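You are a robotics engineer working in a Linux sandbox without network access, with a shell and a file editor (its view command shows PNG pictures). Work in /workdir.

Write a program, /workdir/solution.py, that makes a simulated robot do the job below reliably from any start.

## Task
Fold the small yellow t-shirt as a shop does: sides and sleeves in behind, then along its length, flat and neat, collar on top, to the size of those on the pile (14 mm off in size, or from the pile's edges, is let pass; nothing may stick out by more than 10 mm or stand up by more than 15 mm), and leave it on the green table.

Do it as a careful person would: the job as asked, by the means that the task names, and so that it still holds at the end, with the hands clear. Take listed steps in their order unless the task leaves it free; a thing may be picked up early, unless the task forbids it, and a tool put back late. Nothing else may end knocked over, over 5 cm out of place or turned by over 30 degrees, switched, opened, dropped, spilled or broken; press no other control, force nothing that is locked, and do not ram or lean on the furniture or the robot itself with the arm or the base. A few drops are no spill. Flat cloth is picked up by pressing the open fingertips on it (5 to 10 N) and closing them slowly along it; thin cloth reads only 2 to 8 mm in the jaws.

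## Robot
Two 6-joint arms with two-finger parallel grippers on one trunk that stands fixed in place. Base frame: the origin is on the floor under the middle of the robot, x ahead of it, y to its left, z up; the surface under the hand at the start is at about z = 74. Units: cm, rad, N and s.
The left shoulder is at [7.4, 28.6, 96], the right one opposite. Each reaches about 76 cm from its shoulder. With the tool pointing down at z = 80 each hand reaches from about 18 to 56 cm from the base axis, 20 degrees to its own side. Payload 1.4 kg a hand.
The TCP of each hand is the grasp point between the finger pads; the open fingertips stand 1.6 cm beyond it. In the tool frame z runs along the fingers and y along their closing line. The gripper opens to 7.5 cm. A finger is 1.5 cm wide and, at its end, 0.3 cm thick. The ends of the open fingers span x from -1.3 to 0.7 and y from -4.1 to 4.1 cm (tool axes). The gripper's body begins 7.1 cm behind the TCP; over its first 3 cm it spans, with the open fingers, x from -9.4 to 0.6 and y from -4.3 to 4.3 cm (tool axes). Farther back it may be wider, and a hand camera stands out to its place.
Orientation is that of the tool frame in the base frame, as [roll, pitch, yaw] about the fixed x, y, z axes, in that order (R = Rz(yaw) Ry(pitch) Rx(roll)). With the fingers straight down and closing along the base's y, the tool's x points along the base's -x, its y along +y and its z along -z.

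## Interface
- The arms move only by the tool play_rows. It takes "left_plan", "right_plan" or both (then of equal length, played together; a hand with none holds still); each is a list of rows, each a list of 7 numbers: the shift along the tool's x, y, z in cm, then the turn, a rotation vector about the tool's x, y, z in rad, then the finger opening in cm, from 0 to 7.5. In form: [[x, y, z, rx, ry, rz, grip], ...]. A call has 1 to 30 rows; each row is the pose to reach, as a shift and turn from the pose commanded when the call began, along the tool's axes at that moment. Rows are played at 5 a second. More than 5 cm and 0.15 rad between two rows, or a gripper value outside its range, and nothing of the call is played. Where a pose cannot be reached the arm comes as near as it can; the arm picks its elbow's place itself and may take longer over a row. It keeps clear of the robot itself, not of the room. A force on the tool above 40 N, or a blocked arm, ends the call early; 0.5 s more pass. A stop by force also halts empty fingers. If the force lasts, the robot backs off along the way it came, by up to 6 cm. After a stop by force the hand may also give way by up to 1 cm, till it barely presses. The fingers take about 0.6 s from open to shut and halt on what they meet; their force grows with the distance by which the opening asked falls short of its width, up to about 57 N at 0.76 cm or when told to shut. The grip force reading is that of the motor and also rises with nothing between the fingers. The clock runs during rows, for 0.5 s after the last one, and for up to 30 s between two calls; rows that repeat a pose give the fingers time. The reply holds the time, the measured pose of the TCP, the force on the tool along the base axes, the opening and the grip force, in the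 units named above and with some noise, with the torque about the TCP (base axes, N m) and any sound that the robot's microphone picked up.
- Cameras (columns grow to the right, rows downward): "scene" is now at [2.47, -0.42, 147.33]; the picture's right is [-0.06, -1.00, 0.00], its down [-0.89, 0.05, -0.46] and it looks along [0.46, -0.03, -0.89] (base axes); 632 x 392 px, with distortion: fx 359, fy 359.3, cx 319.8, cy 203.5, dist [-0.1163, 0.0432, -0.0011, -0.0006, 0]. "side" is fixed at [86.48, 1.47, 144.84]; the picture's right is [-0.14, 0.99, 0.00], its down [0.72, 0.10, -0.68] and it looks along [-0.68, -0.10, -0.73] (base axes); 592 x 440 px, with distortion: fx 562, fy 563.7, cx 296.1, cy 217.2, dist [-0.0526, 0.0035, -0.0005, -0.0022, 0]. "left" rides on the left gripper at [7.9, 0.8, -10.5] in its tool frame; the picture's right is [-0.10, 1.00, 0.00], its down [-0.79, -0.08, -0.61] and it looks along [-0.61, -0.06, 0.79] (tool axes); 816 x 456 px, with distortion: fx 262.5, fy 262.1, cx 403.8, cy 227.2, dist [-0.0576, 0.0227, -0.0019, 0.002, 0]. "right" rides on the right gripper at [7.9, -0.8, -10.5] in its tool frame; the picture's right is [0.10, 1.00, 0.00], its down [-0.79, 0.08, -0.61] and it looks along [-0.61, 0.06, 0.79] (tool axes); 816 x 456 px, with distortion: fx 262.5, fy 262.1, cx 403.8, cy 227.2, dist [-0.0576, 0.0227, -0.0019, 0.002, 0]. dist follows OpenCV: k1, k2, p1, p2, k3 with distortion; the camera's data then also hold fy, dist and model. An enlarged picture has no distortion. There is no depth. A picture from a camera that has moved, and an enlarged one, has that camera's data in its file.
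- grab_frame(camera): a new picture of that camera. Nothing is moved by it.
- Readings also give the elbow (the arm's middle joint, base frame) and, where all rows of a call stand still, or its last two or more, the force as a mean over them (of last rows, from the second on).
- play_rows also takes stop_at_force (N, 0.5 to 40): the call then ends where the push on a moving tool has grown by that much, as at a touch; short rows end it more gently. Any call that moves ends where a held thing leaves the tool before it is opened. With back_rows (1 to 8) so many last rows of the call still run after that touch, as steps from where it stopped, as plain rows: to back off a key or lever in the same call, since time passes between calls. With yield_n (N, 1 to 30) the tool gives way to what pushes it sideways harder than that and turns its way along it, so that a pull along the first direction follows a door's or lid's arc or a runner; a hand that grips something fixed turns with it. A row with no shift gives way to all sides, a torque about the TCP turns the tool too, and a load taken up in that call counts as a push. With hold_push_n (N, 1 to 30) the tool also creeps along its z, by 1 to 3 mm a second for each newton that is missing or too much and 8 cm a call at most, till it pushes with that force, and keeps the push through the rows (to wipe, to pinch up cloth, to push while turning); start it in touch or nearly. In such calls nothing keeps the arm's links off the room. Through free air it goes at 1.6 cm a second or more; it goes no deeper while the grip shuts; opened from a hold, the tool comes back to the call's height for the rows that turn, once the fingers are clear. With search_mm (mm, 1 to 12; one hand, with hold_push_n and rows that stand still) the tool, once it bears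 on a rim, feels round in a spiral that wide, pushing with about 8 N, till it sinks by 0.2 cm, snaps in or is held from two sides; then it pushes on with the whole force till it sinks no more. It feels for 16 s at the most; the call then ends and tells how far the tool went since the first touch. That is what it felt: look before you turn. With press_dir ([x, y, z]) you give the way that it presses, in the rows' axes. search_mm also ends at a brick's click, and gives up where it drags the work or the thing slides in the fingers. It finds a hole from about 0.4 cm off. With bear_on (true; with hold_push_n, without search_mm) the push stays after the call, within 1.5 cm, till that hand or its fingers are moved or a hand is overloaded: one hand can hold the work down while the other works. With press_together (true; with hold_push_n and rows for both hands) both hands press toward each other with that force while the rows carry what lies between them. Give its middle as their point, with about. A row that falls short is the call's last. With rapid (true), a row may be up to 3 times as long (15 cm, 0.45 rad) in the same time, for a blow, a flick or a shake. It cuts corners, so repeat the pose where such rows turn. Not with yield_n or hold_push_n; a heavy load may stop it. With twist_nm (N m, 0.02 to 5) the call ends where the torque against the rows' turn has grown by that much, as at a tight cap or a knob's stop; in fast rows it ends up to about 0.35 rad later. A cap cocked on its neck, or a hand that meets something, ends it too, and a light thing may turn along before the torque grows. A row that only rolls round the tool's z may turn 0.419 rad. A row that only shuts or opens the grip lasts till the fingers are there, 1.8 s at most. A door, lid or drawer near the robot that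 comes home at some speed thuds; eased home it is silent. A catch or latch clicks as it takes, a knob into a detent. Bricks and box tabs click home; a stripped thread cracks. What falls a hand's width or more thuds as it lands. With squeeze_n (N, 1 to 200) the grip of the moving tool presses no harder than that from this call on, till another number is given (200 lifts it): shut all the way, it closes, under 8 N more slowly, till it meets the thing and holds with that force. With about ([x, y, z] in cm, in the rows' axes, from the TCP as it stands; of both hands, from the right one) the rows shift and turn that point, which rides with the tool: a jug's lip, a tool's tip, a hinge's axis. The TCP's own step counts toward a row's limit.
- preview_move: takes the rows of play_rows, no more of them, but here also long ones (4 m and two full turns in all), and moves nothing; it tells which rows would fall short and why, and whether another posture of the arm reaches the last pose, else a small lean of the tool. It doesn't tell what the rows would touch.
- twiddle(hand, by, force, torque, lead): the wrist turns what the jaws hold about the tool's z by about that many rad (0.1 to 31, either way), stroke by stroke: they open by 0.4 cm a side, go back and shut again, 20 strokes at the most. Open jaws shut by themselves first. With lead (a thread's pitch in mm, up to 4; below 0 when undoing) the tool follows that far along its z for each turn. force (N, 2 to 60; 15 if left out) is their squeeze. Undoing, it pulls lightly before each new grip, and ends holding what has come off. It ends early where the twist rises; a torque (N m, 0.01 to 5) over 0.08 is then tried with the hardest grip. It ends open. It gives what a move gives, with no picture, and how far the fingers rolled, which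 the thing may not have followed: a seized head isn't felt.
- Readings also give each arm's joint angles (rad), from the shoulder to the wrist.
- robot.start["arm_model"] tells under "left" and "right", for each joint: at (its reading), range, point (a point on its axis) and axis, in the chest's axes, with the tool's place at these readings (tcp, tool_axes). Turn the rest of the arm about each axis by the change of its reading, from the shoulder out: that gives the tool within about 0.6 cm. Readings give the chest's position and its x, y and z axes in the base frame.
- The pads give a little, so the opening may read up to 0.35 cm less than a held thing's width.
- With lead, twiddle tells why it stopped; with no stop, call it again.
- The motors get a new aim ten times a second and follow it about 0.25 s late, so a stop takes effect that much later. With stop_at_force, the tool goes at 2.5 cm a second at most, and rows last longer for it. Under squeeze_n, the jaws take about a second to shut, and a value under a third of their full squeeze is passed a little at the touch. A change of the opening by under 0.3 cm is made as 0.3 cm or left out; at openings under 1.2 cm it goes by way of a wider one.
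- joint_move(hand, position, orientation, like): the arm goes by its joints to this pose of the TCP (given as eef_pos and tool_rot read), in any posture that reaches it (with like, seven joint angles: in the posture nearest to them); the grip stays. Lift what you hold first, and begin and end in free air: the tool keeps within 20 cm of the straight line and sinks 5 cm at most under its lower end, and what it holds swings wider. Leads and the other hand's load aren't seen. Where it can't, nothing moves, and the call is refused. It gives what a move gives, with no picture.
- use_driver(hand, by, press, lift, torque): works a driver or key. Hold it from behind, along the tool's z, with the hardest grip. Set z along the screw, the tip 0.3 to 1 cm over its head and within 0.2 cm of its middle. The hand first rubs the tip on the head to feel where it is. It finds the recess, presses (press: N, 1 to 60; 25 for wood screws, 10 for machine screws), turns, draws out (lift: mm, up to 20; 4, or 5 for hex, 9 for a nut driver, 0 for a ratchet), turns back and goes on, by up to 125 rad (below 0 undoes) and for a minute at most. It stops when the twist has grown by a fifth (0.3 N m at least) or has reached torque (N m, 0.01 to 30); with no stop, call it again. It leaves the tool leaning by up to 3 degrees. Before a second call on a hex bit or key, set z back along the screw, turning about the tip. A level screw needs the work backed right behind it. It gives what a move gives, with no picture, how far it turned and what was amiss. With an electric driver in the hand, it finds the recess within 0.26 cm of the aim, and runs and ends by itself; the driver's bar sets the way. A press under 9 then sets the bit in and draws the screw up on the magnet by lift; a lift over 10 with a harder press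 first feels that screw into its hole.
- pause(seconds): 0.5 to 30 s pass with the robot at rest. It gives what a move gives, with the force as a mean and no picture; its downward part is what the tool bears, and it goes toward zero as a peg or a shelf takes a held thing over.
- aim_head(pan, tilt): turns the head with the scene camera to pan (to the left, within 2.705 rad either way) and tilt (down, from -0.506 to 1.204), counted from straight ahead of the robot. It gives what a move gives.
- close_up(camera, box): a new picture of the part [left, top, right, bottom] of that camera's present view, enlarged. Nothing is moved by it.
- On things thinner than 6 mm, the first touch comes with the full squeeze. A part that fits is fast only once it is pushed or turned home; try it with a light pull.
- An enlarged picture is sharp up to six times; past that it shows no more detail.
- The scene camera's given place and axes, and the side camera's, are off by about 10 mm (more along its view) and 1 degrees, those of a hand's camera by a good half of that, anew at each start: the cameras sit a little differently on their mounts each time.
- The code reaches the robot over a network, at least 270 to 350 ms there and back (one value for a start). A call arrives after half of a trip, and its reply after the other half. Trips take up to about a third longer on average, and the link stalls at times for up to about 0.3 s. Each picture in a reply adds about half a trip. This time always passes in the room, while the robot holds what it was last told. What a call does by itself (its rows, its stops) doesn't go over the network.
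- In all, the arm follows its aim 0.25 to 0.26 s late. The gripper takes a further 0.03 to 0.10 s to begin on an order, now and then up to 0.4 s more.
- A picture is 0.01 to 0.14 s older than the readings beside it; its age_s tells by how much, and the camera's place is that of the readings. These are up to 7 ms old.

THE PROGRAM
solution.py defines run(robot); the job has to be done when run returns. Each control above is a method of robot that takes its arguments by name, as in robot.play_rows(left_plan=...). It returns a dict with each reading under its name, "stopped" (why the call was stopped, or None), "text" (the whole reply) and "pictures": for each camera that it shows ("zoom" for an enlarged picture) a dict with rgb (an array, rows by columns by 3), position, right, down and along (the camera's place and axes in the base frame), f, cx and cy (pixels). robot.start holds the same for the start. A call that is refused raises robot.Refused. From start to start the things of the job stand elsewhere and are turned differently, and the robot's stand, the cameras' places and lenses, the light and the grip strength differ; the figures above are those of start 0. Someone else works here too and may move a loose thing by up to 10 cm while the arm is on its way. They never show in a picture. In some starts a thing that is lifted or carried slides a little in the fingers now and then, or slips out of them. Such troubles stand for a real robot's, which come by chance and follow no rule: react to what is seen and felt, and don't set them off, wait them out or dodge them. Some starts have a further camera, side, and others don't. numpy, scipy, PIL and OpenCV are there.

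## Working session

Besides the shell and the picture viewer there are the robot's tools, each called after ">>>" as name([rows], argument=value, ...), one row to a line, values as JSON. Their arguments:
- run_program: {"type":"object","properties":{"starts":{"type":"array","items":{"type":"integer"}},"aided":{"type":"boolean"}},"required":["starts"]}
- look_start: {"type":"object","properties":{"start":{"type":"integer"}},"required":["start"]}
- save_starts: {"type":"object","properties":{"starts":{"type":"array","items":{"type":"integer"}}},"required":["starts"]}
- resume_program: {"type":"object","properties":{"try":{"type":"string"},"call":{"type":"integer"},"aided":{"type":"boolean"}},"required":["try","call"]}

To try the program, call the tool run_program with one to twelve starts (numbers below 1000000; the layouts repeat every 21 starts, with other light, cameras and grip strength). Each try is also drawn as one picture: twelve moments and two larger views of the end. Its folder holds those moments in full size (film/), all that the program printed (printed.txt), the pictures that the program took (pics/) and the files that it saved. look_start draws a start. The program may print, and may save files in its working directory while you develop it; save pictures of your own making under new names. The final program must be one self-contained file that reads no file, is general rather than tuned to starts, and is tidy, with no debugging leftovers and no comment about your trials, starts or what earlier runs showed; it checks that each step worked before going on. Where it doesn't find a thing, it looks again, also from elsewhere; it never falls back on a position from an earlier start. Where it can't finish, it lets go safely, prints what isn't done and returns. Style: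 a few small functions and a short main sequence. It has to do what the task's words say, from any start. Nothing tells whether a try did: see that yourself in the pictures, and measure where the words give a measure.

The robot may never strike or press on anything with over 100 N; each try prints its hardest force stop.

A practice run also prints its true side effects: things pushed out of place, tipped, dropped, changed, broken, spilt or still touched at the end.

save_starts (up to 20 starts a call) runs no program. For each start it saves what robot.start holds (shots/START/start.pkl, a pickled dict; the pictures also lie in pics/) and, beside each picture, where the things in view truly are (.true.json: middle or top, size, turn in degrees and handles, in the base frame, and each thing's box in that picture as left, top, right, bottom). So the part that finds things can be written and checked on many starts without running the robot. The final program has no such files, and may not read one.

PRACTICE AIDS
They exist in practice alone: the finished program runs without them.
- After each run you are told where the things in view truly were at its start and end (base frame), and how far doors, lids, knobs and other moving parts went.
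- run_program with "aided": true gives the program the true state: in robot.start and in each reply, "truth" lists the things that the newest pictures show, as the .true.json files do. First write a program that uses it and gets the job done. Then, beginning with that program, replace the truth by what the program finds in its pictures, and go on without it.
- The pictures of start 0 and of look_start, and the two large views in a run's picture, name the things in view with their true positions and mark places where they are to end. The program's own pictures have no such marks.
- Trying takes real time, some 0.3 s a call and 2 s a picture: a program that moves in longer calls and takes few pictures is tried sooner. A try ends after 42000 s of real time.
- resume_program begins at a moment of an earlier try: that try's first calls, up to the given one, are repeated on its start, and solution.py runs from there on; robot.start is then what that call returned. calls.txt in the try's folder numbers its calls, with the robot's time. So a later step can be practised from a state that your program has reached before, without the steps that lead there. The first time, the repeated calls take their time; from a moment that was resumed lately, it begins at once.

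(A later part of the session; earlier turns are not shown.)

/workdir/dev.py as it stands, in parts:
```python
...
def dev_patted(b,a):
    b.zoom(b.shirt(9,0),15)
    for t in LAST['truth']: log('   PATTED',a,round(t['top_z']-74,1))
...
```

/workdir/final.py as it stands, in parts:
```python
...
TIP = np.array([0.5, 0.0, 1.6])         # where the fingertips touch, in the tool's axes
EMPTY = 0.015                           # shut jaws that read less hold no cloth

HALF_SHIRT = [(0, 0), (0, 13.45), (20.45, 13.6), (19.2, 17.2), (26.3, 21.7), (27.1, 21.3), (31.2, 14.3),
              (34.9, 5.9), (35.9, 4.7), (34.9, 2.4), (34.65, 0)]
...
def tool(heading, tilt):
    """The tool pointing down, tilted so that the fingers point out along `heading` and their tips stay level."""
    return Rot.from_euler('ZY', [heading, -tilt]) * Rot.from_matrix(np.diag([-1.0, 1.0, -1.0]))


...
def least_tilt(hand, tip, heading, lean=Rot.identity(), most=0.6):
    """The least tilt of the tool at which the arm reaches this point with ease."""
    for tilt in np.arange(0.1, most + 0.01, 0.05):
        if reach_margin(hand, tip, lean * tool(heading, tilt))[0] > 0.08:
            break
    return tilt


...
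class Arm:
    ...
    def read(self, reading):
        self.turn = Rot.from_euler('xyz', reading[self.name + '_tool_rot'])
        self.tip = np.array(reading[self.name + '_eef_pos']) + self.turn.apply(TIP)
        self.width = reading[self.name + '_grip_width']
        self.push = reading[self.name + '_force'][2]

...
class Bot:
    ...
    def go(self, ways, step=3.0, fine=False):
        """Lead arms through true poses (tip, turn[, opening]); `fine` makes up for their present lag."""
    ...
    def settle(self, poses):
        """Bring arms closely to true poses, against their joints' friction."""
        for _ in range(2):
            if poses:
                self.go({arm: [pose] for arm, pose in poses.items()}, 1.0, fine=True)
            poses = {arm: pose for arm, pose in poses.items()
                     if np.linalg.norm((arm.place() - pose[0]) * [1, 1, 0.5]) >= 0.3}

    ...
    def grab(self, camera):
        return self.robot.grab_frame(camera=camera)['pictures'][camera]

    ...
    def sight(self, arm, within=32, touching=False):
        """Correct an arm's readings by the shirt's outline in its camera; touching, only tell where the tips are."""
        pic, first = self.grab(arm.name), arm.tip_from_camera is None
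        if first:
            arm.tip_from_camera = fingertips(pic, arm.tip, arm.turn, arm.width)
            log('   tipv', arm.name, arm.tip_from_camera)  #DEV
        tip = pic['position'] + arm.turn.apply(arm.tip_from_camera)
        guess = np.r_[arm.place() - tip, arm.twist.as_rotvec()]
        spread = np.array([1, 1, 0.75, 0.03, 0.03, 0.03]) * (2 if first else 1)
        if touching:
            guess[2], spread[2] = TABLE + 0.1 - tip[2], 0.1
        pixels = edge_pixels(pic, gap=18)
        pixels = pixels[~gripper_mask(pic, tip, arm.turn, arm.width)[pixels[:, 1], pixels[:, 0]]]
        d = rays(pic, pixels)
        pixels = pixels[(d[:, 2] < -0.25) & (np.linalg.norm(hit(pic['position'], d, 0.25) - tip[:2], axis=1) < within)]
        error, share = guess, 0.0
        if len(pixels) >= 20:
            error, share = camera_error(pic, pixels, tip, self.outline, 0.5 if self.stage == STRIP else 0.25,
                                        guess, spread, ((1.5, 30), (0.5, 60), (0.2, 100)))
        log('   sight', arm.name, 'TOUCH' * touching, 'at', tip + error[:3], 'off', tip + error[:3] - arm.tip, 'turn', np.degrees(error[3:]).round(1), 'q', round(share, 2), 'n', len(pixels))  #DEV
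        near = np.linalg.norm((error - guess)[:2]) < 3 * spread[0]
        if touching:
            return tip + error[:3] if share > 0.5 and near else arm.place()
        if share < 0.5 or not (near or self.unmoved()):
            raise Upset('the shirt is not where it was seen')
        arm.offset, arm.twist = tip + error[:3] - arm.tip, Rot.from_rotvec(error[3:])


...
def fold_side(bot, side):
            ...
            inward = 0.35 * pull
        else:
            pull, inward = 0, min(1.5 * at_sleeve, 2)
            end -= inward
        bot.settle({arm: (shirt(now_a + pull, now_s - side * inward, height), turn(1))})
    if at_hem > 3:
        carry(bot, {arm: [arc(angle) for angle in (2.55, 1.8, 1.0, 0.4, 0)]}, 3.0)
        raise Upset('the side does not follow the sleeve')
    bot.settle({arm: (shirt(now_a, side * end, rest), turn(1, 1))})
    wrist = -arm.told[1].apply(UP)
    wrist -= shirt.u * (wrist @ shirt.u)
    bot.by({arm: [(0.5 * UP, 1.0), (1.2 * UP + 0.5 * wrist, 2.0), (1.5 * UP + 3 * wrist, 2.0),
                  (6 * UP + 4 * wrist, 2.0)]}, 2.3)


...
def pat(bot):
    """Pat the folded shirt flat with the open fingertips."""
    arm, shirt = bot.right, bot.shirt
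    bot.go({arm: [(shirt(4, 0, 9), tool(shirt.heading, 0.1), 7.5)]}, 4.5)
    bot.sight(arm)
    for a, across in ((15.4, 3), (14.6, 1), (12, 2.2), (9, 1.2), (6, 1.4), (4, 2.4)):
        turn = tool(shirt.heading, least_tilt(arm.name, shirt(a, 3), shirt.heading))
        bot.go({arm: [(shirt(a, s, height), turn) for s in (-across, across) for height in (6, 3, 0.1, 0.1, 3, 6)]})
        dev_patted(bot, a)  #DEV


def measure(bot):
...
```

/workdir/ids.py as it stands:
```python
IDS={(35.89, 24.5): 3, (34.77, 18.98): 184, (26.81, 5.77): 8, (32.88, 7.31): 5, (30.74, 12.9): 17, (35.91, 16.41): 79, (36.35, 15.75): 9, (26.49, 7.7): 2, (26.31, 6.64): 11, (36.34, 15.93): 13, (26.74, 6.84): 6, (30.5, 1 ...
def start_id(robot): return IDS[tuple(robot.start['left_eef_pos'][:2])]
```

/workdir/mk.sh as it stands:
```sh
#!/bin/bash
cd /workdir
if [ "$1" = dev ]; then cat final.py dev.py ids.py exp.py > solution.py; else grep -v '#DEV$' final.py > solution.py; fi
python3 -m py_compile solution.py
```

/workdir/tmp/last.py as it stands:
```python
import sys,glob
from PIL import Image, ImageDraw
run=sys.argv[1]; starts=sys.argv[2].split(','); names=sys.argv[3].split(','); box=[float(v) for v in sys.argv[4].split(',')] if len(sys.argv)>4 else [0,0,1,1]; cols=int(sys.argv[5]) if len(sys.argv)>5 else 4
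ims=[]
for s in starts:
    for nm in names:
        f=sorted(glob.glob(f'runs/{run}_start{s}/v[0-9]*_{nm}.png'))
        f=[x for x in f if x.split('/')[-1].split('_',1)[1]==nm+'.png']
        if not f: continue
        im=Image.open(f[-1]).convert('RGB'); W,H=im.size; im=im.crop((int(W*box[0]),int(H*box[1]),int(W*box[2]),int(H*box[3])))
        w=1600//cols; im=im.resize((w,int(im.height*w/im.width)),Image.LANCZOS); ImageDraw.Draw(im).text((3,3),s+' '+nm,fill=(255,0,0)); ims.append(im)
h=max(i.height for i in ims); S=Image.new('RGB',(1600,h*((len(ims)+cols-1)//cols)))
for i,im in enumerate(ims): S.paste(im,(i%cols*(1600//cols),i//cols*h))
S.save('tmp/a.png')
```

```bash
cd /workdir; for d in runs/022_start* runs/023_start*; do echo -n "${d#runs/} "; grep -E "truth E " $d/log.txt | sed -E "s/.*'top_z': ([0-9.]+).*/\1/" | awk '{printf "%.1f | ", $1-74}'; grep PATTED $d/log.txt | awk '{printf "%s:%s ", $2,$3}'; echo; done; python3 tmp/last.py 023 1,1032,1036,1040,1039,1043 P,P_side 0,0,1,1 4
```

```text
022_start1 4.2 | 15.4:3.7 14.6:3.5 12:3.1 8.5:3.0 4:3.0 
022_start1008 3.9 | 15.4:3.9 14.6:3.9 12:3.9 8.5:3.9 4:3.2 
022_start1010 3.2 | 15.4:3.1 14.6:3.1 12:3.1 8.5:3.1 4:3.0 
022_start1012 4.3 | 15.4:3.5 14.6:3.4 12:3.4 8.5:3.3 4:3.2 
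022_start1013 3.9 | 15.4:3.7 14.6:3.7 12:3.6 8.5:3.3 4:3.0 
022_start1016 3.6 | 15.4:3.4 14.6:3.4 12:3.4 8.5:3.5 4:3.2 
022_start1017 4.0 | 15.4:3.8 14.6:3.8 12:3.8 8.5:3.8 4:3.1 
022_start1020 4.5 | 15.4:3.8 14.6:3.7 12:3.2 8.5:3.2 4:3.2 
022_start1023 3.9 | 15.4:4.0 14.6:3.9 12:3.9 8.5:3.9 4:3.7 
022_start1025 3.6 | 15.4:3.6 14.6:3.6 12:3.6 8.5:3.5 4:3.1 
022_start1027 3.8 | 15.4:3.3 14.6:3.3 12:3.1 8.5:3.2 4:3.1 
022_start11 5.1 | 15.4:4.1 14.6:3.8 12:3.4 8.5:3.3 4:3.1 
023_start1 4.6 | 15.4:4.3 14.6:4.1 12:3.7 9:3.8 6:3.8 4:3.8 
023_start1030 3.3 | 15.4:3.2 14.6:3.2 12:3.1 9:3.1 6:3.1 4:3.1 
023_start1032 4.0 | 15.4:4.0 14.6:4.0 12:4.0 9:4.0 6:4.1 4:3.6 
023_start1035 3.7 | 15.4:3.6 14.6:3.6 12:3.6 9:3.5 6:3.2 4:3.2 
023_start1036 4.1 | 15.4:3.4 14.6:3.4 12:3.5 9:3.5 6:3.4 4:3.3 
023_start1039 4.1 | 15.4:3.2 14.6:3.2 12:3.2 9:3.2 6:3.2 4:3.2 
023_start1040 3.5 | 15.4:3.2 14.6:3.2 12:3.3 9:3.3 6:3.2 4:2.9 
023_start1042 3.8 | 15.4:3.5 14.6:3.5 12:3.5 9:3.5 6:3.4 4:3.1 
023_start1043 4.3 | 15.4:3.8 14.6:3.7 12:3.7 9:3.6 6:3.4 4:3.2 
023_start1045 3.5 | 15.4:3.4 14.6:3.4 12:3.4 9:3.3 6:3.2 4:3.1 
023_start1047 3.8 | 15.4:3.7 14.6:3.7 12:3.7 9:3.6 6:3.3 4:3.4 
023_start11 3.7 | 15.4:3.4 14.6:3.4 12:3.2 9:3.0 6:3.0 4:3.0 
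```

View /workdir/tmp/a.png

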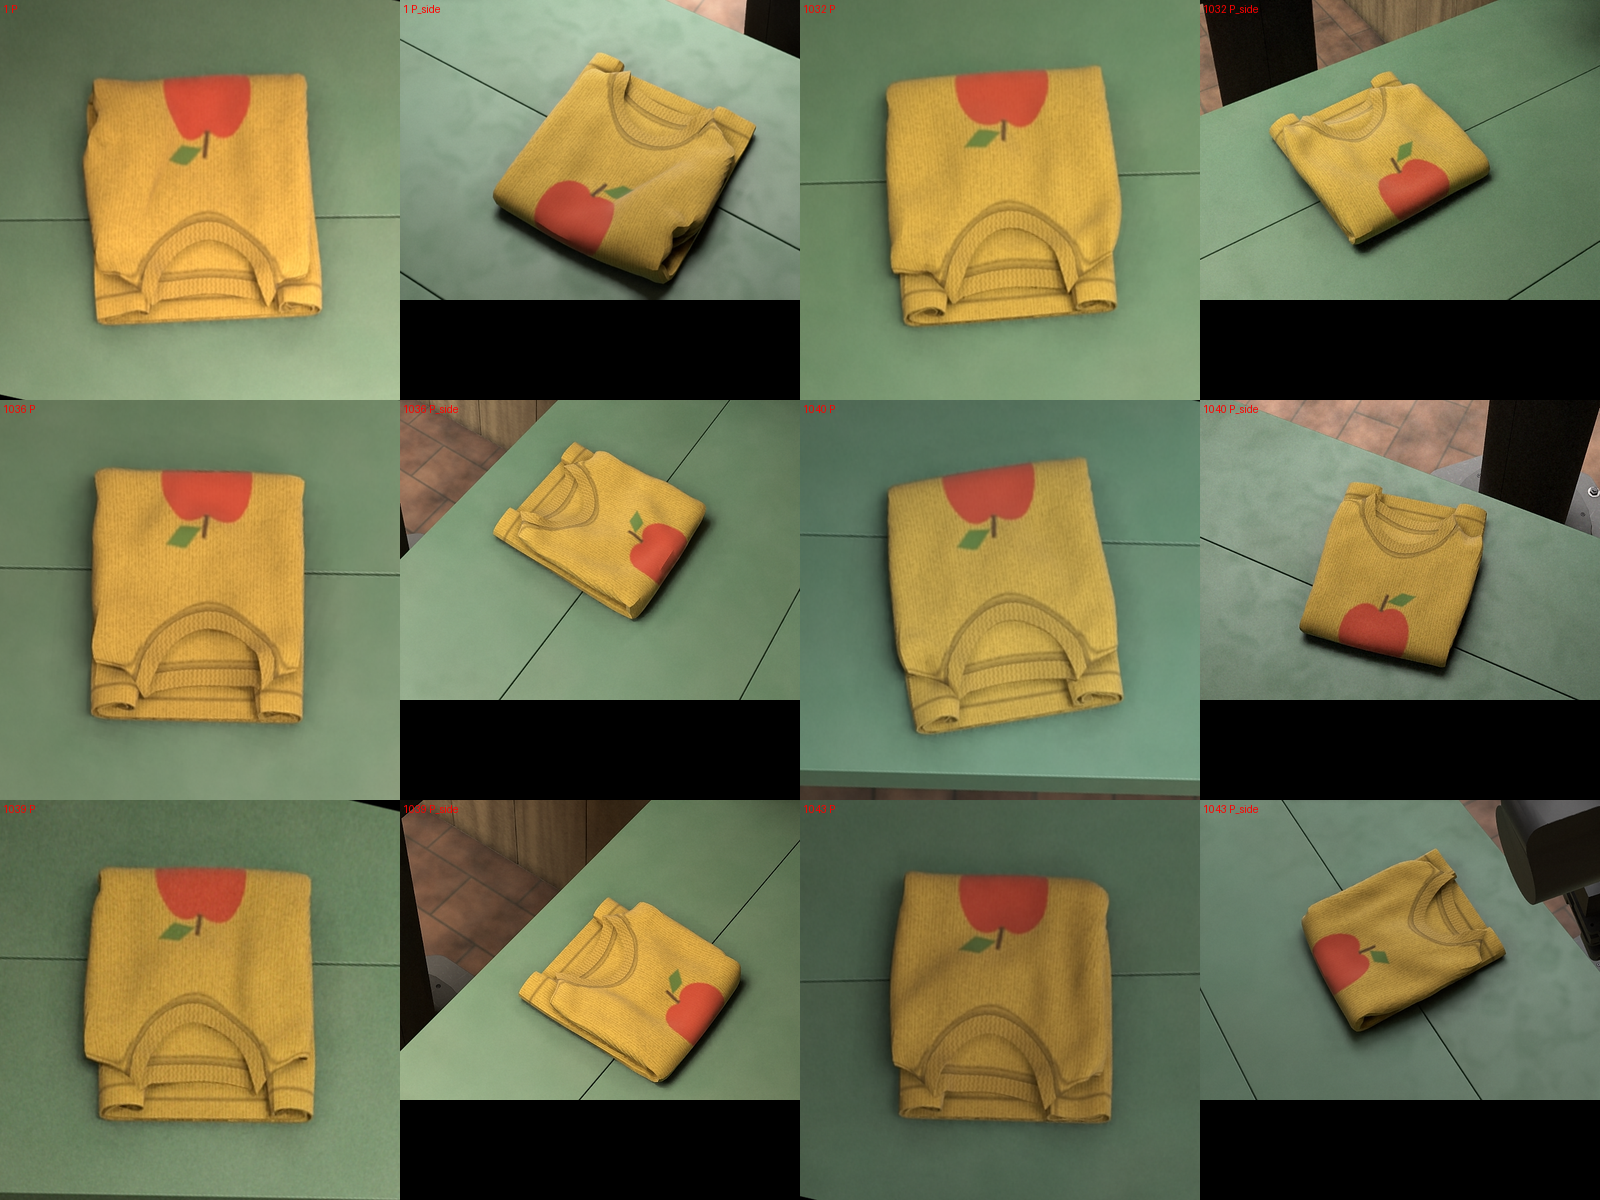

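```bash
cd /workdir && grep -l INJECT runs/02[1-3]*/log.txt | while read f; do echo "$f $(grep -E 'INJECT|UPSET|^LOOK|SIZE P' $f | cut -c1-40 | tr '\n' '|')"; done; grep -l "slipped" runs/0{19,20,21,22,23}*/printed.txt; python3 tmp/last.py 021 19,7,15 slipped,S2,S3,P 0,0,1,1 4
```

```text
runs/021_start1/log.txt LOOK 0 1.0 [ 30.2  -26.25   0.17]|LOOK 0 1.0 [ 28.89 -20.74   0.01]|LOOK 1 1.0 [ 29.16 -21.26   0.01]|LOOK 1 1.0 [ 29.83 -31.76   0.31]|INJECT ('side', 1) right|UPSET the cloth slipped from the fingers|LOOK 1 0.75 [ 29.87 -31.7    0.32]|
runs/021_start11/log.txt LOOK 0 1.0 [ 37.02 -24.86   0.18]|LOOK 0 1.0 [ 35.68 -16.78  -0.02]|INJECT ('side', -1) right|UPSET the cloth slipped from the fingers|LOOK 0 0.82 [ 35.95 -17.52  -0.04]|
runs/021_start15/log.txt LOOK 0 1.0 [ 25.08 -13.55   0.14]|LOOK 0 1.0 [24.54 -8.06 -0.  ]|LOOK 1 1.0 [24.8  -8.44 -0.02]|LOOK 1 1.0 [ 25.38 -23.21   0.29]|LOOK 2 1.0 [ 25.55 -23.13   0.32]|LOOK 2 0.93 [27.71  0.26 -0.06]|INJECT top right|UPSET the cloth slipped from the fingers|LOOK 2 0.65 [35.89 -2.12  0.11]|LOOK 2 0.76 [27.89  0.21 -0.02]|LOOK 3 0.45 [35.64 -4.3  -0.09]|LOOK 3 0.46 [35.43 -4.53 -0.07]|   SIZE P len 16.4 hem 0 wid 18.6 {'left|
runs/021_start19/log.txt LOOK 0 1.0 [ 27.83 -10.34  -0.02]|LOOK 1 1.0 [ 28.13 -11.    -0.03]|LOOK 1 1.0 [ 27.23 -25.31   0.27]|LOOK 2 1.0 [ 27.39 -25.22   0.31]|LOOK 2 0.93 [28.4  0.6 -0.1]|INJECT late right|UPSET the cloth slipped from the fingers|LOOK 2 0.7 [35.92 -4.57  0.16]|LOOK 2 0.67 [28.5  -0.89  0.08]|UPSET the fingers caught no cloth|LOOK 2 0.75 [29.18  0.05  0.05]|UPSET the shirt is not where it was seen|LOOK 2 0.75 [29.19  0.04  0.05]|UPSET the shirt is not where it was seen|LOOK 2 0.75 [29.19  0.05  0.05]|UPSET the shirt is not where it was seen|LOOK 2 0.75 [29.19  0.05  0.05]|UPSET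 the shirt is not where it was seen|LOOK 2 0.75 [29.2   0.04  0.05]|UPSET the shirt is not where it was seen|LOOK 2 0.75 [29.19  0.04  0.05]|UPSET the shirt is not where it was seen|LOOK 2 0.75 [29.2   0.06  0.05]|UPSET the shirt is not where it was seen|
runs/021_start7/log.txt LOOK 0 1.0 [ 34.36 -13.57   0.04]|LOOK 0 1.0 [ 32.56 -16.39  -0.01]|LOOK 1 1.0 [ 32.78 -16.54  -0.02]|LOOK 1 1.0 [ 33.42 -31.64   0.29]|LOOK 2 1.0 [ 33.69 -31.57   0.31]|LOOK 2 1.0 [26.21  2.28 -0.08]|INJECT top left|UPSET the cloth slipped from the fingers|LOOK 2 0.49 [35.35  0.87 -0.13]|LOOK 2 0.5 [24.38  5.88 -0.29]|LOOK 2 0.48 [31.48  2.43 -0.23]|LOOK 3 0.34 [32.68 -3.63 -0.34]|LOOK 3 0.55 [ 35.29 -14.19   1.09]|   SIZE P len 18.1 hem 0 wid 17.1 {'left|
runs/022_start1/log.txt LOOK 0 1.0 [ 30.25 -26.26   0.17]|LOOK 0 1.0 [ 28.97 -20.79   0.01]|LOOK 1 1.0 [ 29.1  -21.17   0.01]|LOOK 1 1.0 [ 30.2  -31.93   0.31]|INJECT ('side', 1) right|UPSET the cloth slipped from the fingers|LOOK 1 0.74 [ 30.25 -31.75   0.33]|LOOK 2 0.76 [ 30.29 -31.54   0.34]|LOOK 2 0.53 [27.82  2.43 -0.15]|LOOK 3 0.52 [35.23 -0.64 -0.16]|LOOK 3 0.49 [35.07 -0.89 -0.19]|   SIZE P len 18.1 hem 0 wid 21.8 fill 0|
runs/022_start11/log.txt LOOK 0 1.0 [ 37.02 -24.86   0.18]|LOOK 0 1.0 [ 35.66 -16.88  -0.01]|INJECT ('side', -1) right|UPSET the cloth slipped from the fingers|LOOK 0 0.82 [ 36.09 -18.    -0.02]|LOOK 1 0.91 [ 36.78 -19.21   0.02]|LOOK 1 0.73 [ 36.16 -31.49   0.3 ]|LOOK 2 0.72 [ 36.44 -31.14   0.3 ]|LOOK 2 0.83 [26.4   3.29 -0.16]|LOOK 3 0.91 [36.38 -3.9   0.23]|LOOK 3 0.79 [35.92 -3.75  0.19]|   SIZE P len 17.5 hem 0 wid 18.0 fill 0|
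runs/023_start1/log.txt LOOK 0 1.0 [ 30.22 -26.25   0.17]|LOOK 0 1.0 [ 29.06 -21.     0.01]|LOOK 1 1.0 [ 29.37 -21.72   0.  ]|INJECT ('side', 1) right|UPSET the cloth slipped from the fingers|LOOK 1 0.73 [ 30.14 -20.43   0.01]|LOOK 1 0.72 [ 30.05 -31.91   0.28]|LOOK 2 0.88 [ 31.48 -29.83   0.21]|LOOK 2 0.75 [28.21 -0.51 -0.01]|LOOK 3 0.91 [35.7  -1.63  0.1 ]|LOOK 3 0.9 [35.37 -1.54  0.06]|   SIZE P len 17.1 hem 0 wid 16.9 fill 0|
runs/023_start11/log.txt LOOK 0 1.0 [ 37.02 -24.86   0.18]|LOOK 0 1.0 [ 35.61 -16.67  -0.02]|INJECT ('side', -1) right|UPSET the cloth slipped from the fingers|LOOK 0 0.82 [ 35.92 -17.46  -0.03]|LOOK 1 1.0 [ 37.56 -19.63   0.04]|LOOK 1 0.85 [ 36.26 -31.57   0.3 ]|LOOK 2 0.9 [ 36.37 -31.22   0.3 ]|LOOK 2 1.0 [26.43  2.46 -0.15]|LOOK 3 0.9 [36.05 -4.26  0.12]|LOOK 3 0.9 [35.84 -4.26  0.09]|   SIZE P len 17.0 hem 0 wid 16.9 fill 0|
runs/021_start1/printed.txt
runs/021_start11/printed.txt
runs/021_start15/printed.txt
runs/021_start19/printed.txt
runs/021_start7/printed.txt
runs/022_start1/printed.txt
runs/022_start1012/printed.txt
runs/022_start11/printed.txt
runs/023_start1/printed.txt
runs/023_start11/printed.txt
```

View /workdir/tmp/a.png

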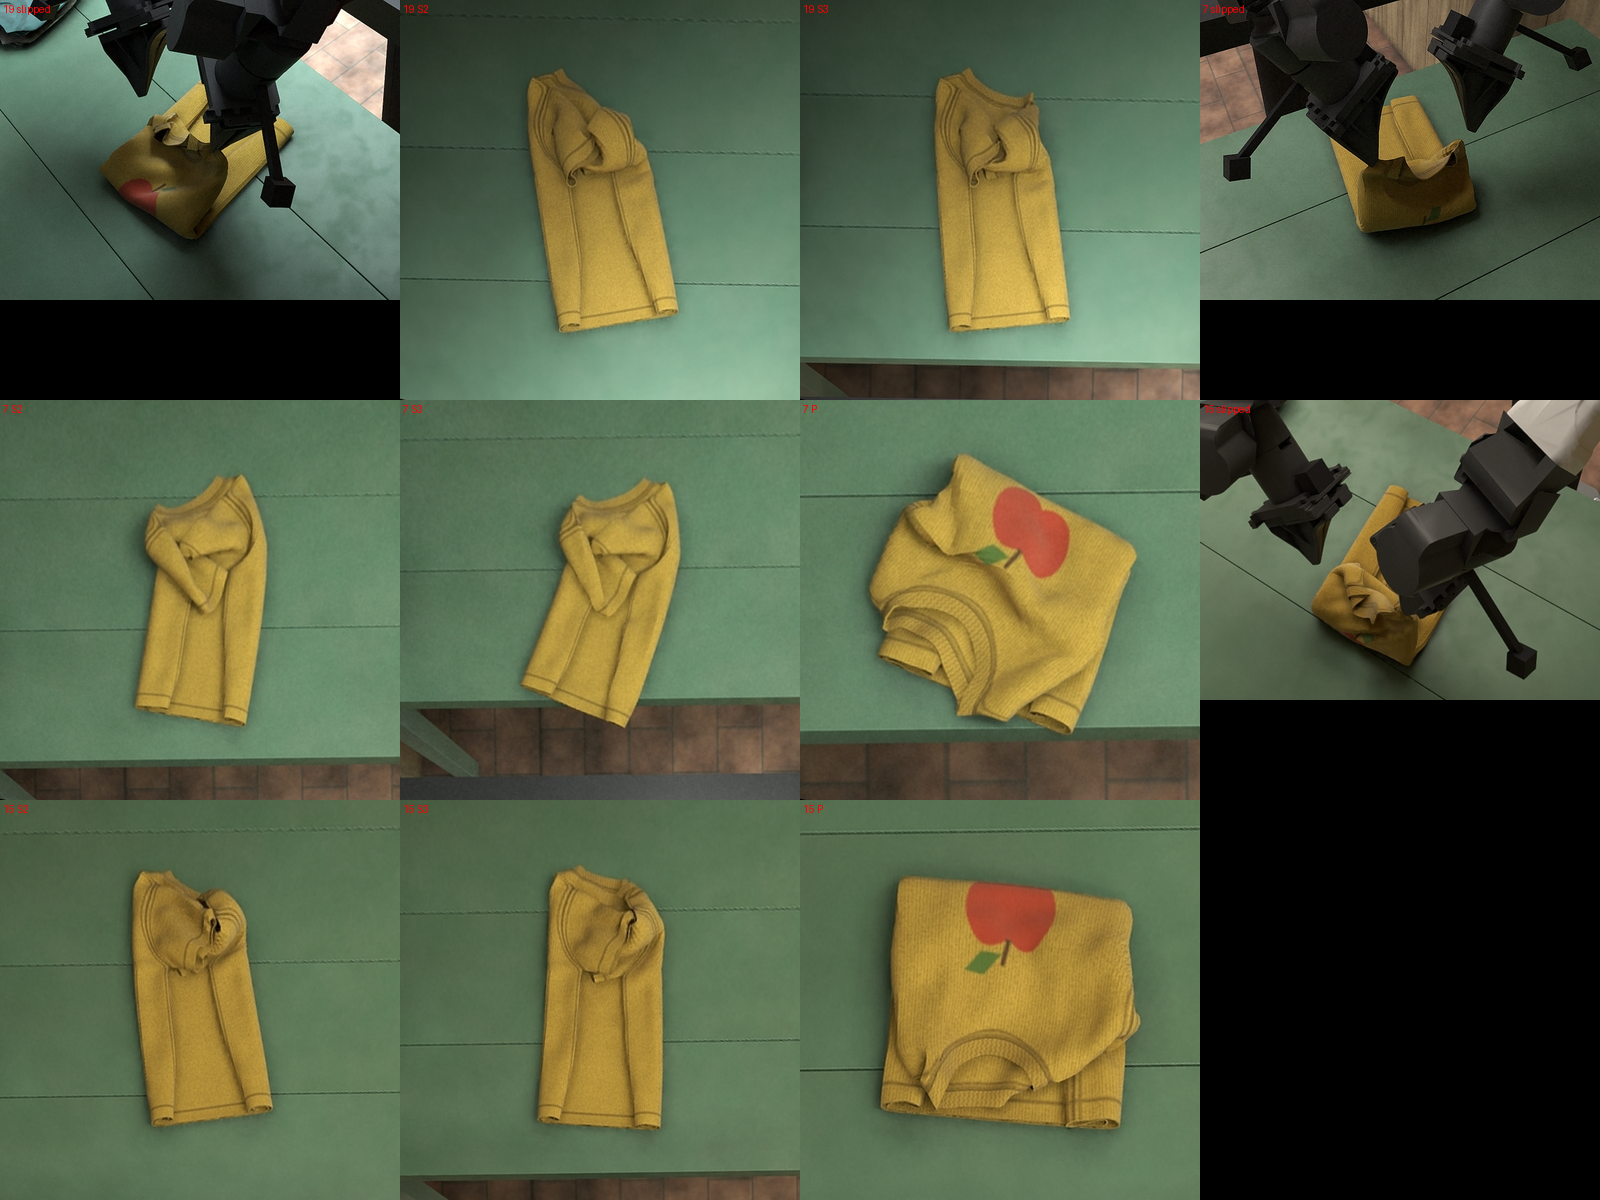

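```bash
cd /workdir && python3 - <<'EOF'
s=open('final.py').read()
s=s.replace("""        pic, first = self.grab(arm.name), arm.tip_from_camera is None
""","""        if not touching:
            self.robot.pause(seconds=SWING)
        pic, first = self.grab(arm.name), arm.tip_from_camera is None
""")
s=s.replace("""EMPTY = 0.015                           # shut jaws that read less hold no cloth
""","""EMPTY = 0.015                           # shut jaws that read less hold no cloth
SWING = 1.2                             # seconds for which an arm may swing on after a move
""")
s=s.replace("bot.settle({arm: (shirt(now_a, side * end, rest), turn(1, 1))})","bot.settle({arm: (shirt(min(now_a, a + 2.2), side * end, rest), turn(1, 1))})")
s=s.replace("""        dev_patted(bot, a)  #DEV
""","""        dev_patted(bot, a)  #DEV
    dev_more_pats(bot)  #DEV
""")
open('final.py','w').write(s)
open('dev.py','a').write('''def dev_more_pats(bot):
    arm, shirt = bot.right, bot.shirt
    for a, across, low in ((2.6, 3.2, 0.1), (5.2, 3.3, 0.1), (15.2, 2.8, -1.0), (14.4, 0.9, -1.0), (11, 2.4, -1.0), (7.5, 1.6, -1.0), (4.2, 2.6, -1.0)):
        turn = tool(shirt.heading, least_tilt(arm.name, shirt(a, 3), shirt.heading))
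        bot.go({arm: [(shirt(a, s, height), turn) for s in (-across, across) for height in (6, 3, low, low, 3, 6)]})
        dev_patted(bot, a)
''')
EOF
cp final.py tmp/final_026.py; ./mk.sh dev; cat tmp/mock.py | head -50; timeout 500 python3 tmp/mock.py 2>&1 | tail -5
```

```text
"""kinematic mock with a drawn shirt: catches run-time errors only"""
import pickle,os,sys,cv2,numpy as np
sys.path.insert(0,'/workdir'); os.chdir('/workdir/tmp'); open('log.txt','w').close()
import solution as S
from scipy.spatial.transform import Rotation as Rot
ORD=np.array(S.HALF_SHIRT+[(a,-s) for a,s in S.HALF_SHIRT[::-1]]); ORD=np.vstack([np.linspace(a,b,20) for a,b in zip(ORD,ORD[1:])])
class M:
    class Refused(Exception): pass
    def __init__(m,n):
        m.start=pickle.load(open(f'/workdir/shots/{n}/start.pkl','rb')); st=m.start; m.t=0
        m.p={h:[np.array(st[h+'_eef_pos']),Rot.from_euler('xyz',st[h+'_tool_rot']),7.5] for h in S.SIDE}
        m.cam={h:(m.p[h][1].inv().apply(st['pictures'][h]['position']-m.p[h][0]),[m.p[h][1].inv().apply(st['pictures'][h][k]) for k in('right','down','along')]) for h in S.SIDE}
        m.F=S.Frame(36,-12,0.2); m.stage=0; m.edge=33.5; m.scene=dict(st['pictures']['scene'])
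    def draw(m,p,W,H):
        im=np.zeros((H,W,3),np.uint8); im[:]=(120,80,70)
        def poly(P,c):
            P=np.array(P); P=P[(P-p['position'])@p['along']>3]
            if len(P)>2: cv2.fillPoly(im,[np.clip(S.project({**p,'dist':None},P),-5000,5000).astype(np.int32)],c)
        e=m.edge-1.45; poly(np.vstack([np.linspace(a,b,60) for a,b in zip([[e,30,74],[95,30,74],[95,-80,74],[e,-80,74]],[[95,30,74],[95,-80,74],[e,-80,74],[e,30,74]])]),(100,130,100))
        poly([[40,-48,77],[56,-48,77],[56,-65,77],[40,-65,77]],(90,140,170))
        poly([m.F(a,s,0.4) for a,s in np.clip(ORD,[0,[-99,-7.6,-7.6,-8][m.stage]],[[99,99,99,18][m.stage],[99,99,7.6,8][m.stage]])],(220,170,50)); return {**p,'rgb':im,'dist':None,'fy':p['f']}
    def camera(m,c):
        if c in('scene','side'): return m.scene if c=='scene' else m.start['pictures']['side']
        P,R,_=m.p[c]; o,ax=m.cam[c]; return {**m.start['pictures'][c],'position':P+R.apply(o),**{k:R.apply(a) for k,a in zip(('right','down','along'),ax)}}
    def grab_frame(m,camera):
        p=m.camera(camera); return {'pictures':{camera:m.draw(p,*p['rgb'].shape[1::-1])}}
    def close_up(m,camera,box):
        p=m.camera(camera); k=800/(box[2]-box[0]); q={**p,'f':p['f']*k,'fy':p['f']*k,'cx':(p['cx']-box[0])*k,'cy':(p['cy']-box[1])*k}
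        return {'pictures':{'zoom':m.draw(q,800,int((box[3]-box[1])*k))}}
    def aim_head(m,pan,tilt):
        R=Rot.from_euler('ZY',[pan,tilt]); m.scene.update(right=R.apply([0,-1,0]),down=R.apply([0,0,-1]),along=R.apply([1,0,0]))
    def play_rows(m,**kw):
        for h in S.SIDE:
            rows=kw.get(h+'_plan')
            if not rows: continue
            assert 1<=len(rows)<=30; A=np.array([[0]*7]+rows); assert np.linalg.norm(np.diff(A[:,:3],axis=0),axis=1).max()<5,A
            assert max((Rot.from_rotvec(a[3:6]).inv()*Rot.from_rotvec(b[3:6])).magnitude() for a,b in zip(A,A[1:]))<.15
            P,R,_=m.p[h]; r=np.array(rows[-1]); m.p[h]=[P+R.apply(r[:3]),R*Rot.from_rotvec(r[3:6]),max(r[6],0.1)]
        m.t+=len(rows or kw['left_plan'])*.2+1; out={'stopped':None,'text':'','t':m.t}
        for h,(P,R,w) in m.p.items(): out.update({h+'_eef_pos':list(P),h+'_tool_rot':list(R.as_euler('xyz')),h+'_grip_width':w,h+'_force':[0,0,7 if P[2]<76 else 0]})
        return out
m=M(5)
def after(name,f):
    g=getattr(S,name)
    def w(*a,**k): r=g(*a,**k); f(*a); return r
    setattr(S,name,w)
def before(name,f):
    g=getattr(S,name)
    def w(*a,**k): f(*a); return g(*a,**k)
    setattr(S,name,w)
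    ~~~~~~~~~^^^^^^^^^^^^^^^^^^^^^
  File "/workdir/solution.py", line 408, in sight
    self.robot.pause(seconds=SWING)
    ^^^^^^^^^^^^^^^^
AttributeError: 'M' object has no attribute 'pause'
```

```bash
cd /workdir && sed -i 's/^    def aim_head(m,pan,tilt):/    def pause(m,seconds): return {}\n    def aim_head(m,pan,tilt):/' tmp/mock.py && cat > exp.py <<'EOF'
def variant(robot):
    return dict(slip=None,hand=None)
EOF
./mk.sh dev; timeout 500 python3 tmp/mock.py 2>&1 | tail -5
```

```text
Folded to 16.8 x 15.8 cm.
221.99999999999994
```

>>> run_program(starts=[1068,1089,1050,1052,1054,1055,1058,1059,1062,1065,1067,1069], aided=true)

```text
start 1068: the program ran to its end; ended at 277 s after 166 calls; force stops 0; side effects: none; picture: runs/026_start1068/film.png
truly, at the start (base frame, cm): green table top [64.0, -15.0, 74.0], turned -90.0 degrees; small yellow t-shirt middle [53.3, -7.4, 74.2], its own corners (two of the hem, then the upper outer ends) [[34.7, -20.3, 74.2], [35.5, 6.6, 74.5], [62.7, 13.2, 74.3], [61.4, -28.6, 74.3]], the middle of its top edge [69.3, -7.9, 74.2], 100% lying open
truly, at the end (base frame, cm): green table top [64.0, -15.0, 74.0], turned -90.0 degrees; small yellow t-shirt middle [43.3, -2.2, 75.1], its own corners (two of the hem, then the upper outer ends) [[33.1, -3.7, 75.6], [35.0, 3.6, 74.6], [43.8, -3.5, 74.5], [43.2, 2.5, 75.4]], the middle of its top edge [35.9, -2.4, 74.8], 29% lying open; folded teal t-shirt middle [43.8, -46.0, 77.0], turned -85.0 degrees; folded white t-shirt middle [44.9, -46.5, 75.0], turned -87.0 degrees
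Folded to 17.6 x 16.1 cm.

start 1089: the program ran to its end; ended at 273 s after 166 calls; force stops 0; side effects: none; picture: runs/026_start1089/film.png
truly, at the start (base frame, cm): green table top [64.0, -15.0, 74.0], turned -90.0 degrees; small yellow t-shirt middle [53.3, -7.4, 74.2], its own corners (two of the hem, then the upper outer ends) [[34.7, -20.3, 74.2], [35.5, 6.6, 74.5], [62.7, 13.2, 74.3], [61.4, -28.6, 74.3]], the middle of its top edge [69.3, -7.9, 74.2], 100% lying open
truly, at the end (base frame, cm): green table top [64.0, -15.0, 74.0], turned -90.0 degrees; small yellow t-shirt middle [45.9, 0.2, 75.2], its own corners (two of the hem, then the upper outer ends) [[36.0, -3.4, 75.3], [36.8, 3.8, 74.5], [49.3, -0.9, 74.5], [45.0, 3.5, 75.3]], the middle of its top edge [38.6, -0.3, 74.6], 28% lying open; folded teal t-shirt middle [43.8, -46.0, 77.0], turned -85.0 degrees; folded white t-shirt middle [44.9, -46.5, 75.0], turned -87.0 degrees
Folded to 17.3 x 16.1 cm.

start 1050: the program ran to its end; ended at 274 s after 164 calls; force stops 0; side effects: none; picture: runs/026_start1050/film.png
truly, at the start (base frame, cm): green table top [64.0, -30.0, 74.0], turned -90.0 degrees; small yellow t-shirt middle [52.1, -21.9, 74.2], its own corners (two of the hem, then the upper outer ends) [[35.4, -37.2, 74.2], [32.5, -10.4, 74.5], [58.6, -0.2, 74.3], [63.0, -41.7, 74.3]], the middle of its top edge [68.1, -20.2, 74.2], 100% lying open
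truly, at the end (base frame, cm): green table top [64.0, -30.0, 74.0], turned -90.0 degrees; small yellow t-shirt middle [43.2, -1.9, 75.1], its own corners (two of the hem, then the upper outer ends) [[33.0, -4.6, 74.8], [35.3, 5.6, 74.7], [44.5, -1.1, 74.5], [42.0, 0.4, 75.7]], the middle of its top edge [35.3, -2.1, 74.6], 30% lying open; folded teal t-shirt middle [41.4, -57.4, 77.0], turned -83.0 degrees; folded white t-shirt middle [42.6, -57.6, 75.0], turned -85.0 degrees
Folded to 17.2 x 17.4 cm.

start 1052: the program ran to its end; ended at 287 s after 168 calls; force stops 0; side effects: none; picture: runs/026_start1052/film.png
truly, at the start (base frame, cm): green table top [59.0, -30.0, 74.0], turned -90.0 degrees; small yellow t-shirt middle [49.4, -19.2, 74.2], its own corners (two of the hem, then the upper outer ends) [[28.6, -28.0, 74.2], [34.9, -1.8, 74.5], [62.9, -0.9, 74.3], [53.1, -41.6, 74.3]], the middle of its top edge [65.1, -23.0, 74.2], 100% lying open; folded teal t-shirt middle [40.6, -57.6, 77.0], turned -125.0 degrees
truly, at the end (base frame, cm): green table top [59.0, -30.0, 74.0], turned -90.0 degrees; small yellow t-shirt middle [43.9, -5.6, 75.1], its own corners (two of the hem, then the upper outer ends) [[33.6, -9.0, 74.7], [34.4, -2.1, 74.7], [43.8, -6.4, 74.5], [42.3, -1.7, 75.4]], the middle of its top edge [36.7, -6.5, 74.9], 30% lying open; folded teal t-shirt middle [40.6, -57.6, 77.0], turned -125.0 degrees; folded white t-shirt middle [40.7, -58.4, 75.0], turned -127.0 degrees
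Folded to 17.7 x 16.8 cm.

start 1054: the program ran to its end; ended at 241 s after 145 calls; force stops 0; side effects: none; picture: runs/026_start1054/film.png
truly, at the start (base frame, cm): green table top [64.0, -30.0, 74.0], turned -90.0 degrees; small yellow t-shirt middle [49.0, -21.6, 74.2], its own corners (two of the hem, then the upper outer ends) [[32.2, -36.8, 74.2], [29.5, -10.1, 74.5], [55.5, 0.1, 74.3], [59.8, -41.5, 74.3]], the middle of its top edge [65.0, -19.9, 74.2], 100% lying open
truly, at the end (base frame, cm): green table top [64.0, -30.0, 74.0], turned -90.0 degrees; small yellow t-shirt middle [45.4, -1.2, 75.1], its own corners (two of the hem, then the upper outer ends) [[35.3, -5.9, 74.7], [36.4, 5.2, 74.7], [47.4, -1.1, 74.5], [44.3, 2.6, 75.6]], the middle of its top edge [37.8, -1.6, 74.6], 30% lying open; folded teal t-shirt middle [46.0, -59.9, 77.0], turned -71.0 degrees; folded white t-shirt middle [47.1, -59.9, 75.0], turned -74.0 degrees
Folded to 17.1 x 16.7 cm.

start 1055: the program ran to its end; ended at 258 s after 158 calls; force stops 0; side effects: none; picture: runs/026_start1055/film.png
truly, at the start (base frame, cm): green table top [69.0, -30.0, 74.0], turned -90.0 degrees; small yellow t-shirt middle [57.2, -22.2, 74.2], its own corners (two of the hem, then the upper outer ends) [[40.0, -37.0, 74.2], [38.0, -10.1, 74.5], [64.3, -0.7, 74.3], [67.5, -42.4, 74.3]], the middle of its top edge [73.2, -21.0, 74.2], 100% lying open
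truly, at the end (base frame, cm): green table top [69.0, -30.0, 74.0], turned -90.0 degrees; small yellow t-shirt middle [44.9, -3.1, 75.1], its own corners (two of the hem, then the upper outer ends) [[35.1, -5.7, 74.7], [35.3, 0.9, 74.7], [46.6, -5.1, 74.7], [43.2, 0.5, 75.4]], the middle of its top edge [37.3, -3.4, 74.6], 29% lying open; folded teal t-shirt middle [49.2, -58.6, 77.0], turned -105.0 degrees; folded white t-shirt middle [49.7, -60.4, 75.0], turned -107.0 degrees
Folded to 17.4 x 16.2 cm.

start 1058: the program ran to its end; ended at 671 s after 413 calls; force stops 0; side effects: none; picture: runs/026_start1058/film.png
truly, at the start (base frame, cm): green table top [59.0, -30.0, 74.0], turned -90.0 degrees; small yellow t-shirt middle [47.7, -20.6, 74.2], its own corners (two of the hem, then the upper outer ends) [[27.5, -30.9, 74.2], [31.8, -4.4, 74.5], [59.7, -1.3, 74.3], [53.0, -42.6, 74.3]], the middle of its top edge [63.5, -23.1, 74.2], 100% lying open; folded teal t-shirt middle [39.5, -60.0, 77.0], turned -57.0 degrees; folded white t-shirt middle [40.5, -60.1, 75.0], turned -60.0 degrees
truly, at the end (base frame, cm): green table top [59.0, -30.0, 74.0], turned -90.0 degrees; small yellow t-shirt middle [46.1, 1.9, 74.9], its own corners (two of the hem, then the upper outer ends) [[27.4, -1.5, 74.7], [29.7, 7.8, 74.6], [54.8, -3.4, 75.2], [51.2, 4.2, 77.0]], the middle of its top edge [62.2, 0.5, 74.2], 47% lying open
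Looking again: the fingers caught no cloth.
Looking again: the fingers caught no cloth.
Looking again: the fingers caught no cloth.
Looking again: the fingers caught no cloth.
Looking again: the fingers caught no cloth.
Looking again: the fingers caught no cloth.
Looking again: the fingers caught no cloth.
Looking again: the fingers caught no cloth.
Not done: the folds did not succeed.

start 1059: the program ran to its end; ended at 282 s after 168 calls; force stops 0; side effects: none; picture: runs/026_start1059/film.png
truly, at the start (base frame, cm): green table top [64.0, -25.0, 74.0], turned -90.0 degrees; small yellow t-shirt middle [52.7, -15.9, 74.2], its own corners (two of the hem, then the upper outer ends) [[34.5, -29.4, 74.2], [34.4, -2.5, 74.5], [61.4, 5.0, 74.3], [61.5, -36.8, 74.3]], the middle of its top edge [68.7, -15.8, 74.2], 100% lying open
truly, at the end (base frame, cm): green table top [64.0, -25.0, 74.0], turned -90.0 degrees; small yellow t-shirt middle [42.8, -0.1, 75.1], its own corners (two of the hem, then the upper outer ends) [[33.2, -4.7, 74.7], [33.8, 6.2, 74.8], [44.3, -0.6, 74.5], [41.6, 3.9, 75.4]], the middle of its top edge [35.2, 0.4, 74.6], 29% lying open; folded teal t-shirt middle [46.3, -55.8, 77.0], turned -54.0 degrees; folded white t-shirt middle [47.3, -56.1, 75.0], turned -57.0 degrees
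Folded to 17.2 x 16.2 cm.

start 1062: the program ran to its end; ended at 283 s after 167 calls; force stops 0; side effects: none; picture: runs/026_start1062/film.png
truly, at the start (base frame, cm): green table top [64.0, -20.0, 74.0], turned -90.0 degrees; small yellow t-shirt middle [53.0, -6.7, 74.2], its own corners (two of the hem, then the upper outer ends) [[34.2, -19.5, 74.2], [35.3, 7.4, 74.5], [62.5, 13.8, 74.3], [60.9, -27.9, 74.3]], the middle of its top edge [69.0, -7.3, 74.2], 100% lying open
truly, at the end (base frame, cm): green table top [64.0, -20.0, 74.0], turned -90.0 degrees; small yellow t-shirt middle [42.5, -7.0, 75.1], its own corners (two of the hem, then the upper outer ends) [[32.8, -11.0, 74.7], [34.2, -0.1, 74.7], [41.2, -7.3, 74.4], [40.7, -4.6, 74.9]], the middle of its top edge [35.1, -6.3, 74.6], 31% lying open; folded teal t-shirt middle [54.3, -49.9, 77.0], turned -56.0 degrees
Folded to 16.9 x 17.5 cm.

start 1065: the program ran to its end; ended at 286 s after 163 calls; force stops 0; side effects: none; picture: runs/026_start1065/film.png
truly, at the start (base frame, cm): green table top [59.0, -20.0, 74.0], turned -90.0 degrees; small yellow t-shirt middle [45.2, -10.2, 74.2], its own corners (two of the hem, then the upper outer ends) [[28.9, -25.9, 74.2], [25.4, 0.8, 74.5], [51.1, 11.7, 74.3], [56.6, -29.7, 74.3]], the middle of its top edge [61.1, -8.1, 74.2], 100% lying open; folded teal t-shirt middle [38.4, -41.5, 77.0], turned -92.0 degrees; folded white t-shirt middle [39.2, -42.6, 75.0], turned -94.0 degrees
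truly, at the end (base frame, cm): green table top [59.0, -20.0, 74.0], turned -90.0 degrees; small yellow t-shirt middle [39.5, -3.5, 75.1], its own corners (two of the hem, then the upper outer ends) [[29.0, -6.8, 74.7], [31.8, 4.2, 74.7], [40.5, -6.2, 74.8], [38.7, 0.0, 75.4]], the middle of its top edge [31.9, -3.2, 74.6], 29% lying open; folded teal t-shirt middle [38.4, -41.5, 77.0], turned -92.0 degrees; folded white t-shirt middle [39.2, -42.6, 75.0], turned -94.0 degrees
Folded to 17.2 x 16.5 cm.

start 1067: the program ran to its end; ended at 289 s after 173 calls; force stops 0; side effects: none; picture: runs/026_start1067/film.png
truly, at the start (base frame, cm): green table top [64.0, -20.0, 74.0], turned -90.0 degrees; small yellow t-shirt middle [56.2, -8.6, 74.2], its own corners (two of the hem, then the upper outer ends) [[37.4, -21.3, 74.2], [38.6, 5.6, 74.5], [65.8, 11.9, 74.3], [64.0, -29.9, 74.3]], the middle of its top edge [72.2, -9.3, 74.2], 100% lying open; folded teal t-shirt middle [42.1, -50.4, 77.0], turned -87.0 degrees; folded white t-shirt middle [43.1, -51.1, 75.0], turned -90.0 degrees
truly, at the end (base frame, cm): green table top [64.0, -20.0, 74.0], turned -90.0 degrees; small yellow t-shirt middle [44.8, -3.4, 75.1], its own corners (two of the hem, then the upper outer ends) [[35.3, -10.1, 75.0], [35.0, 1.6, 74.7], [45.7, -4.6, 74.5], [44.0, -1.4, 75.1]], the middle of its top edge [37.3, -3.0, 74.6], 31% lying open; folded teal t-shirt middle [42.1, -50.4, 77.0], turned -87.0 degrees; folded white t-shirt middle [43.1, -51.1, 75.0], turned -90.0 degrees
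Folded to 17.4 x 17.1 cm.

start 1069: the program ran to its end; ended at 265 s after 156 calls; force stops 0; side effects: none; picture: runs/026_start1069/film.png
truly, at the start (base frame, cm): small yellow t-shirt middle [46.1, -10.9, 74.2], its own corners (two of the hem, then the upper outer ends) [[27.8, -24.3, 74.2], [27.9, 2.6, 74.5], [54.9, 10.0, 74.3], [54.8, -31.8, 74.3]], the middle of its top edge [62.1, -11.0, 74.2], 100% lying open; folded teal t-shirt middle [45.8, -46.3, 77.0], turned -70.0 degrees; folded white t-shirt middle [46.9, -46.2, 75.0], turned -73.0 degrees
truly, at the end (base frame, cm): green table top [59.0, -20.0, 74.0], turned -90.0 degrees; small yellow t-shirt middle [42.3, -3.9, 75.1], its own corners (two of the hem, then the upper outer ends) [[32.8, -10.0, 74.7], [32.4, 1.3, 74.8], [43.3, -5.1, 74.5], [40.9, -0.5, 75.4]], the middle of its top edge [35.0, -4.8, 74.6], 30% lying open; folded teal t-shirt middle [45.8, -46.3, 77.0], turned -70.0 degrees; folded white t-shirt middle [46.9, -46.2, 75.0], turned -73.0 degrees
Folded to 17.4 x 16.9 cm.
```

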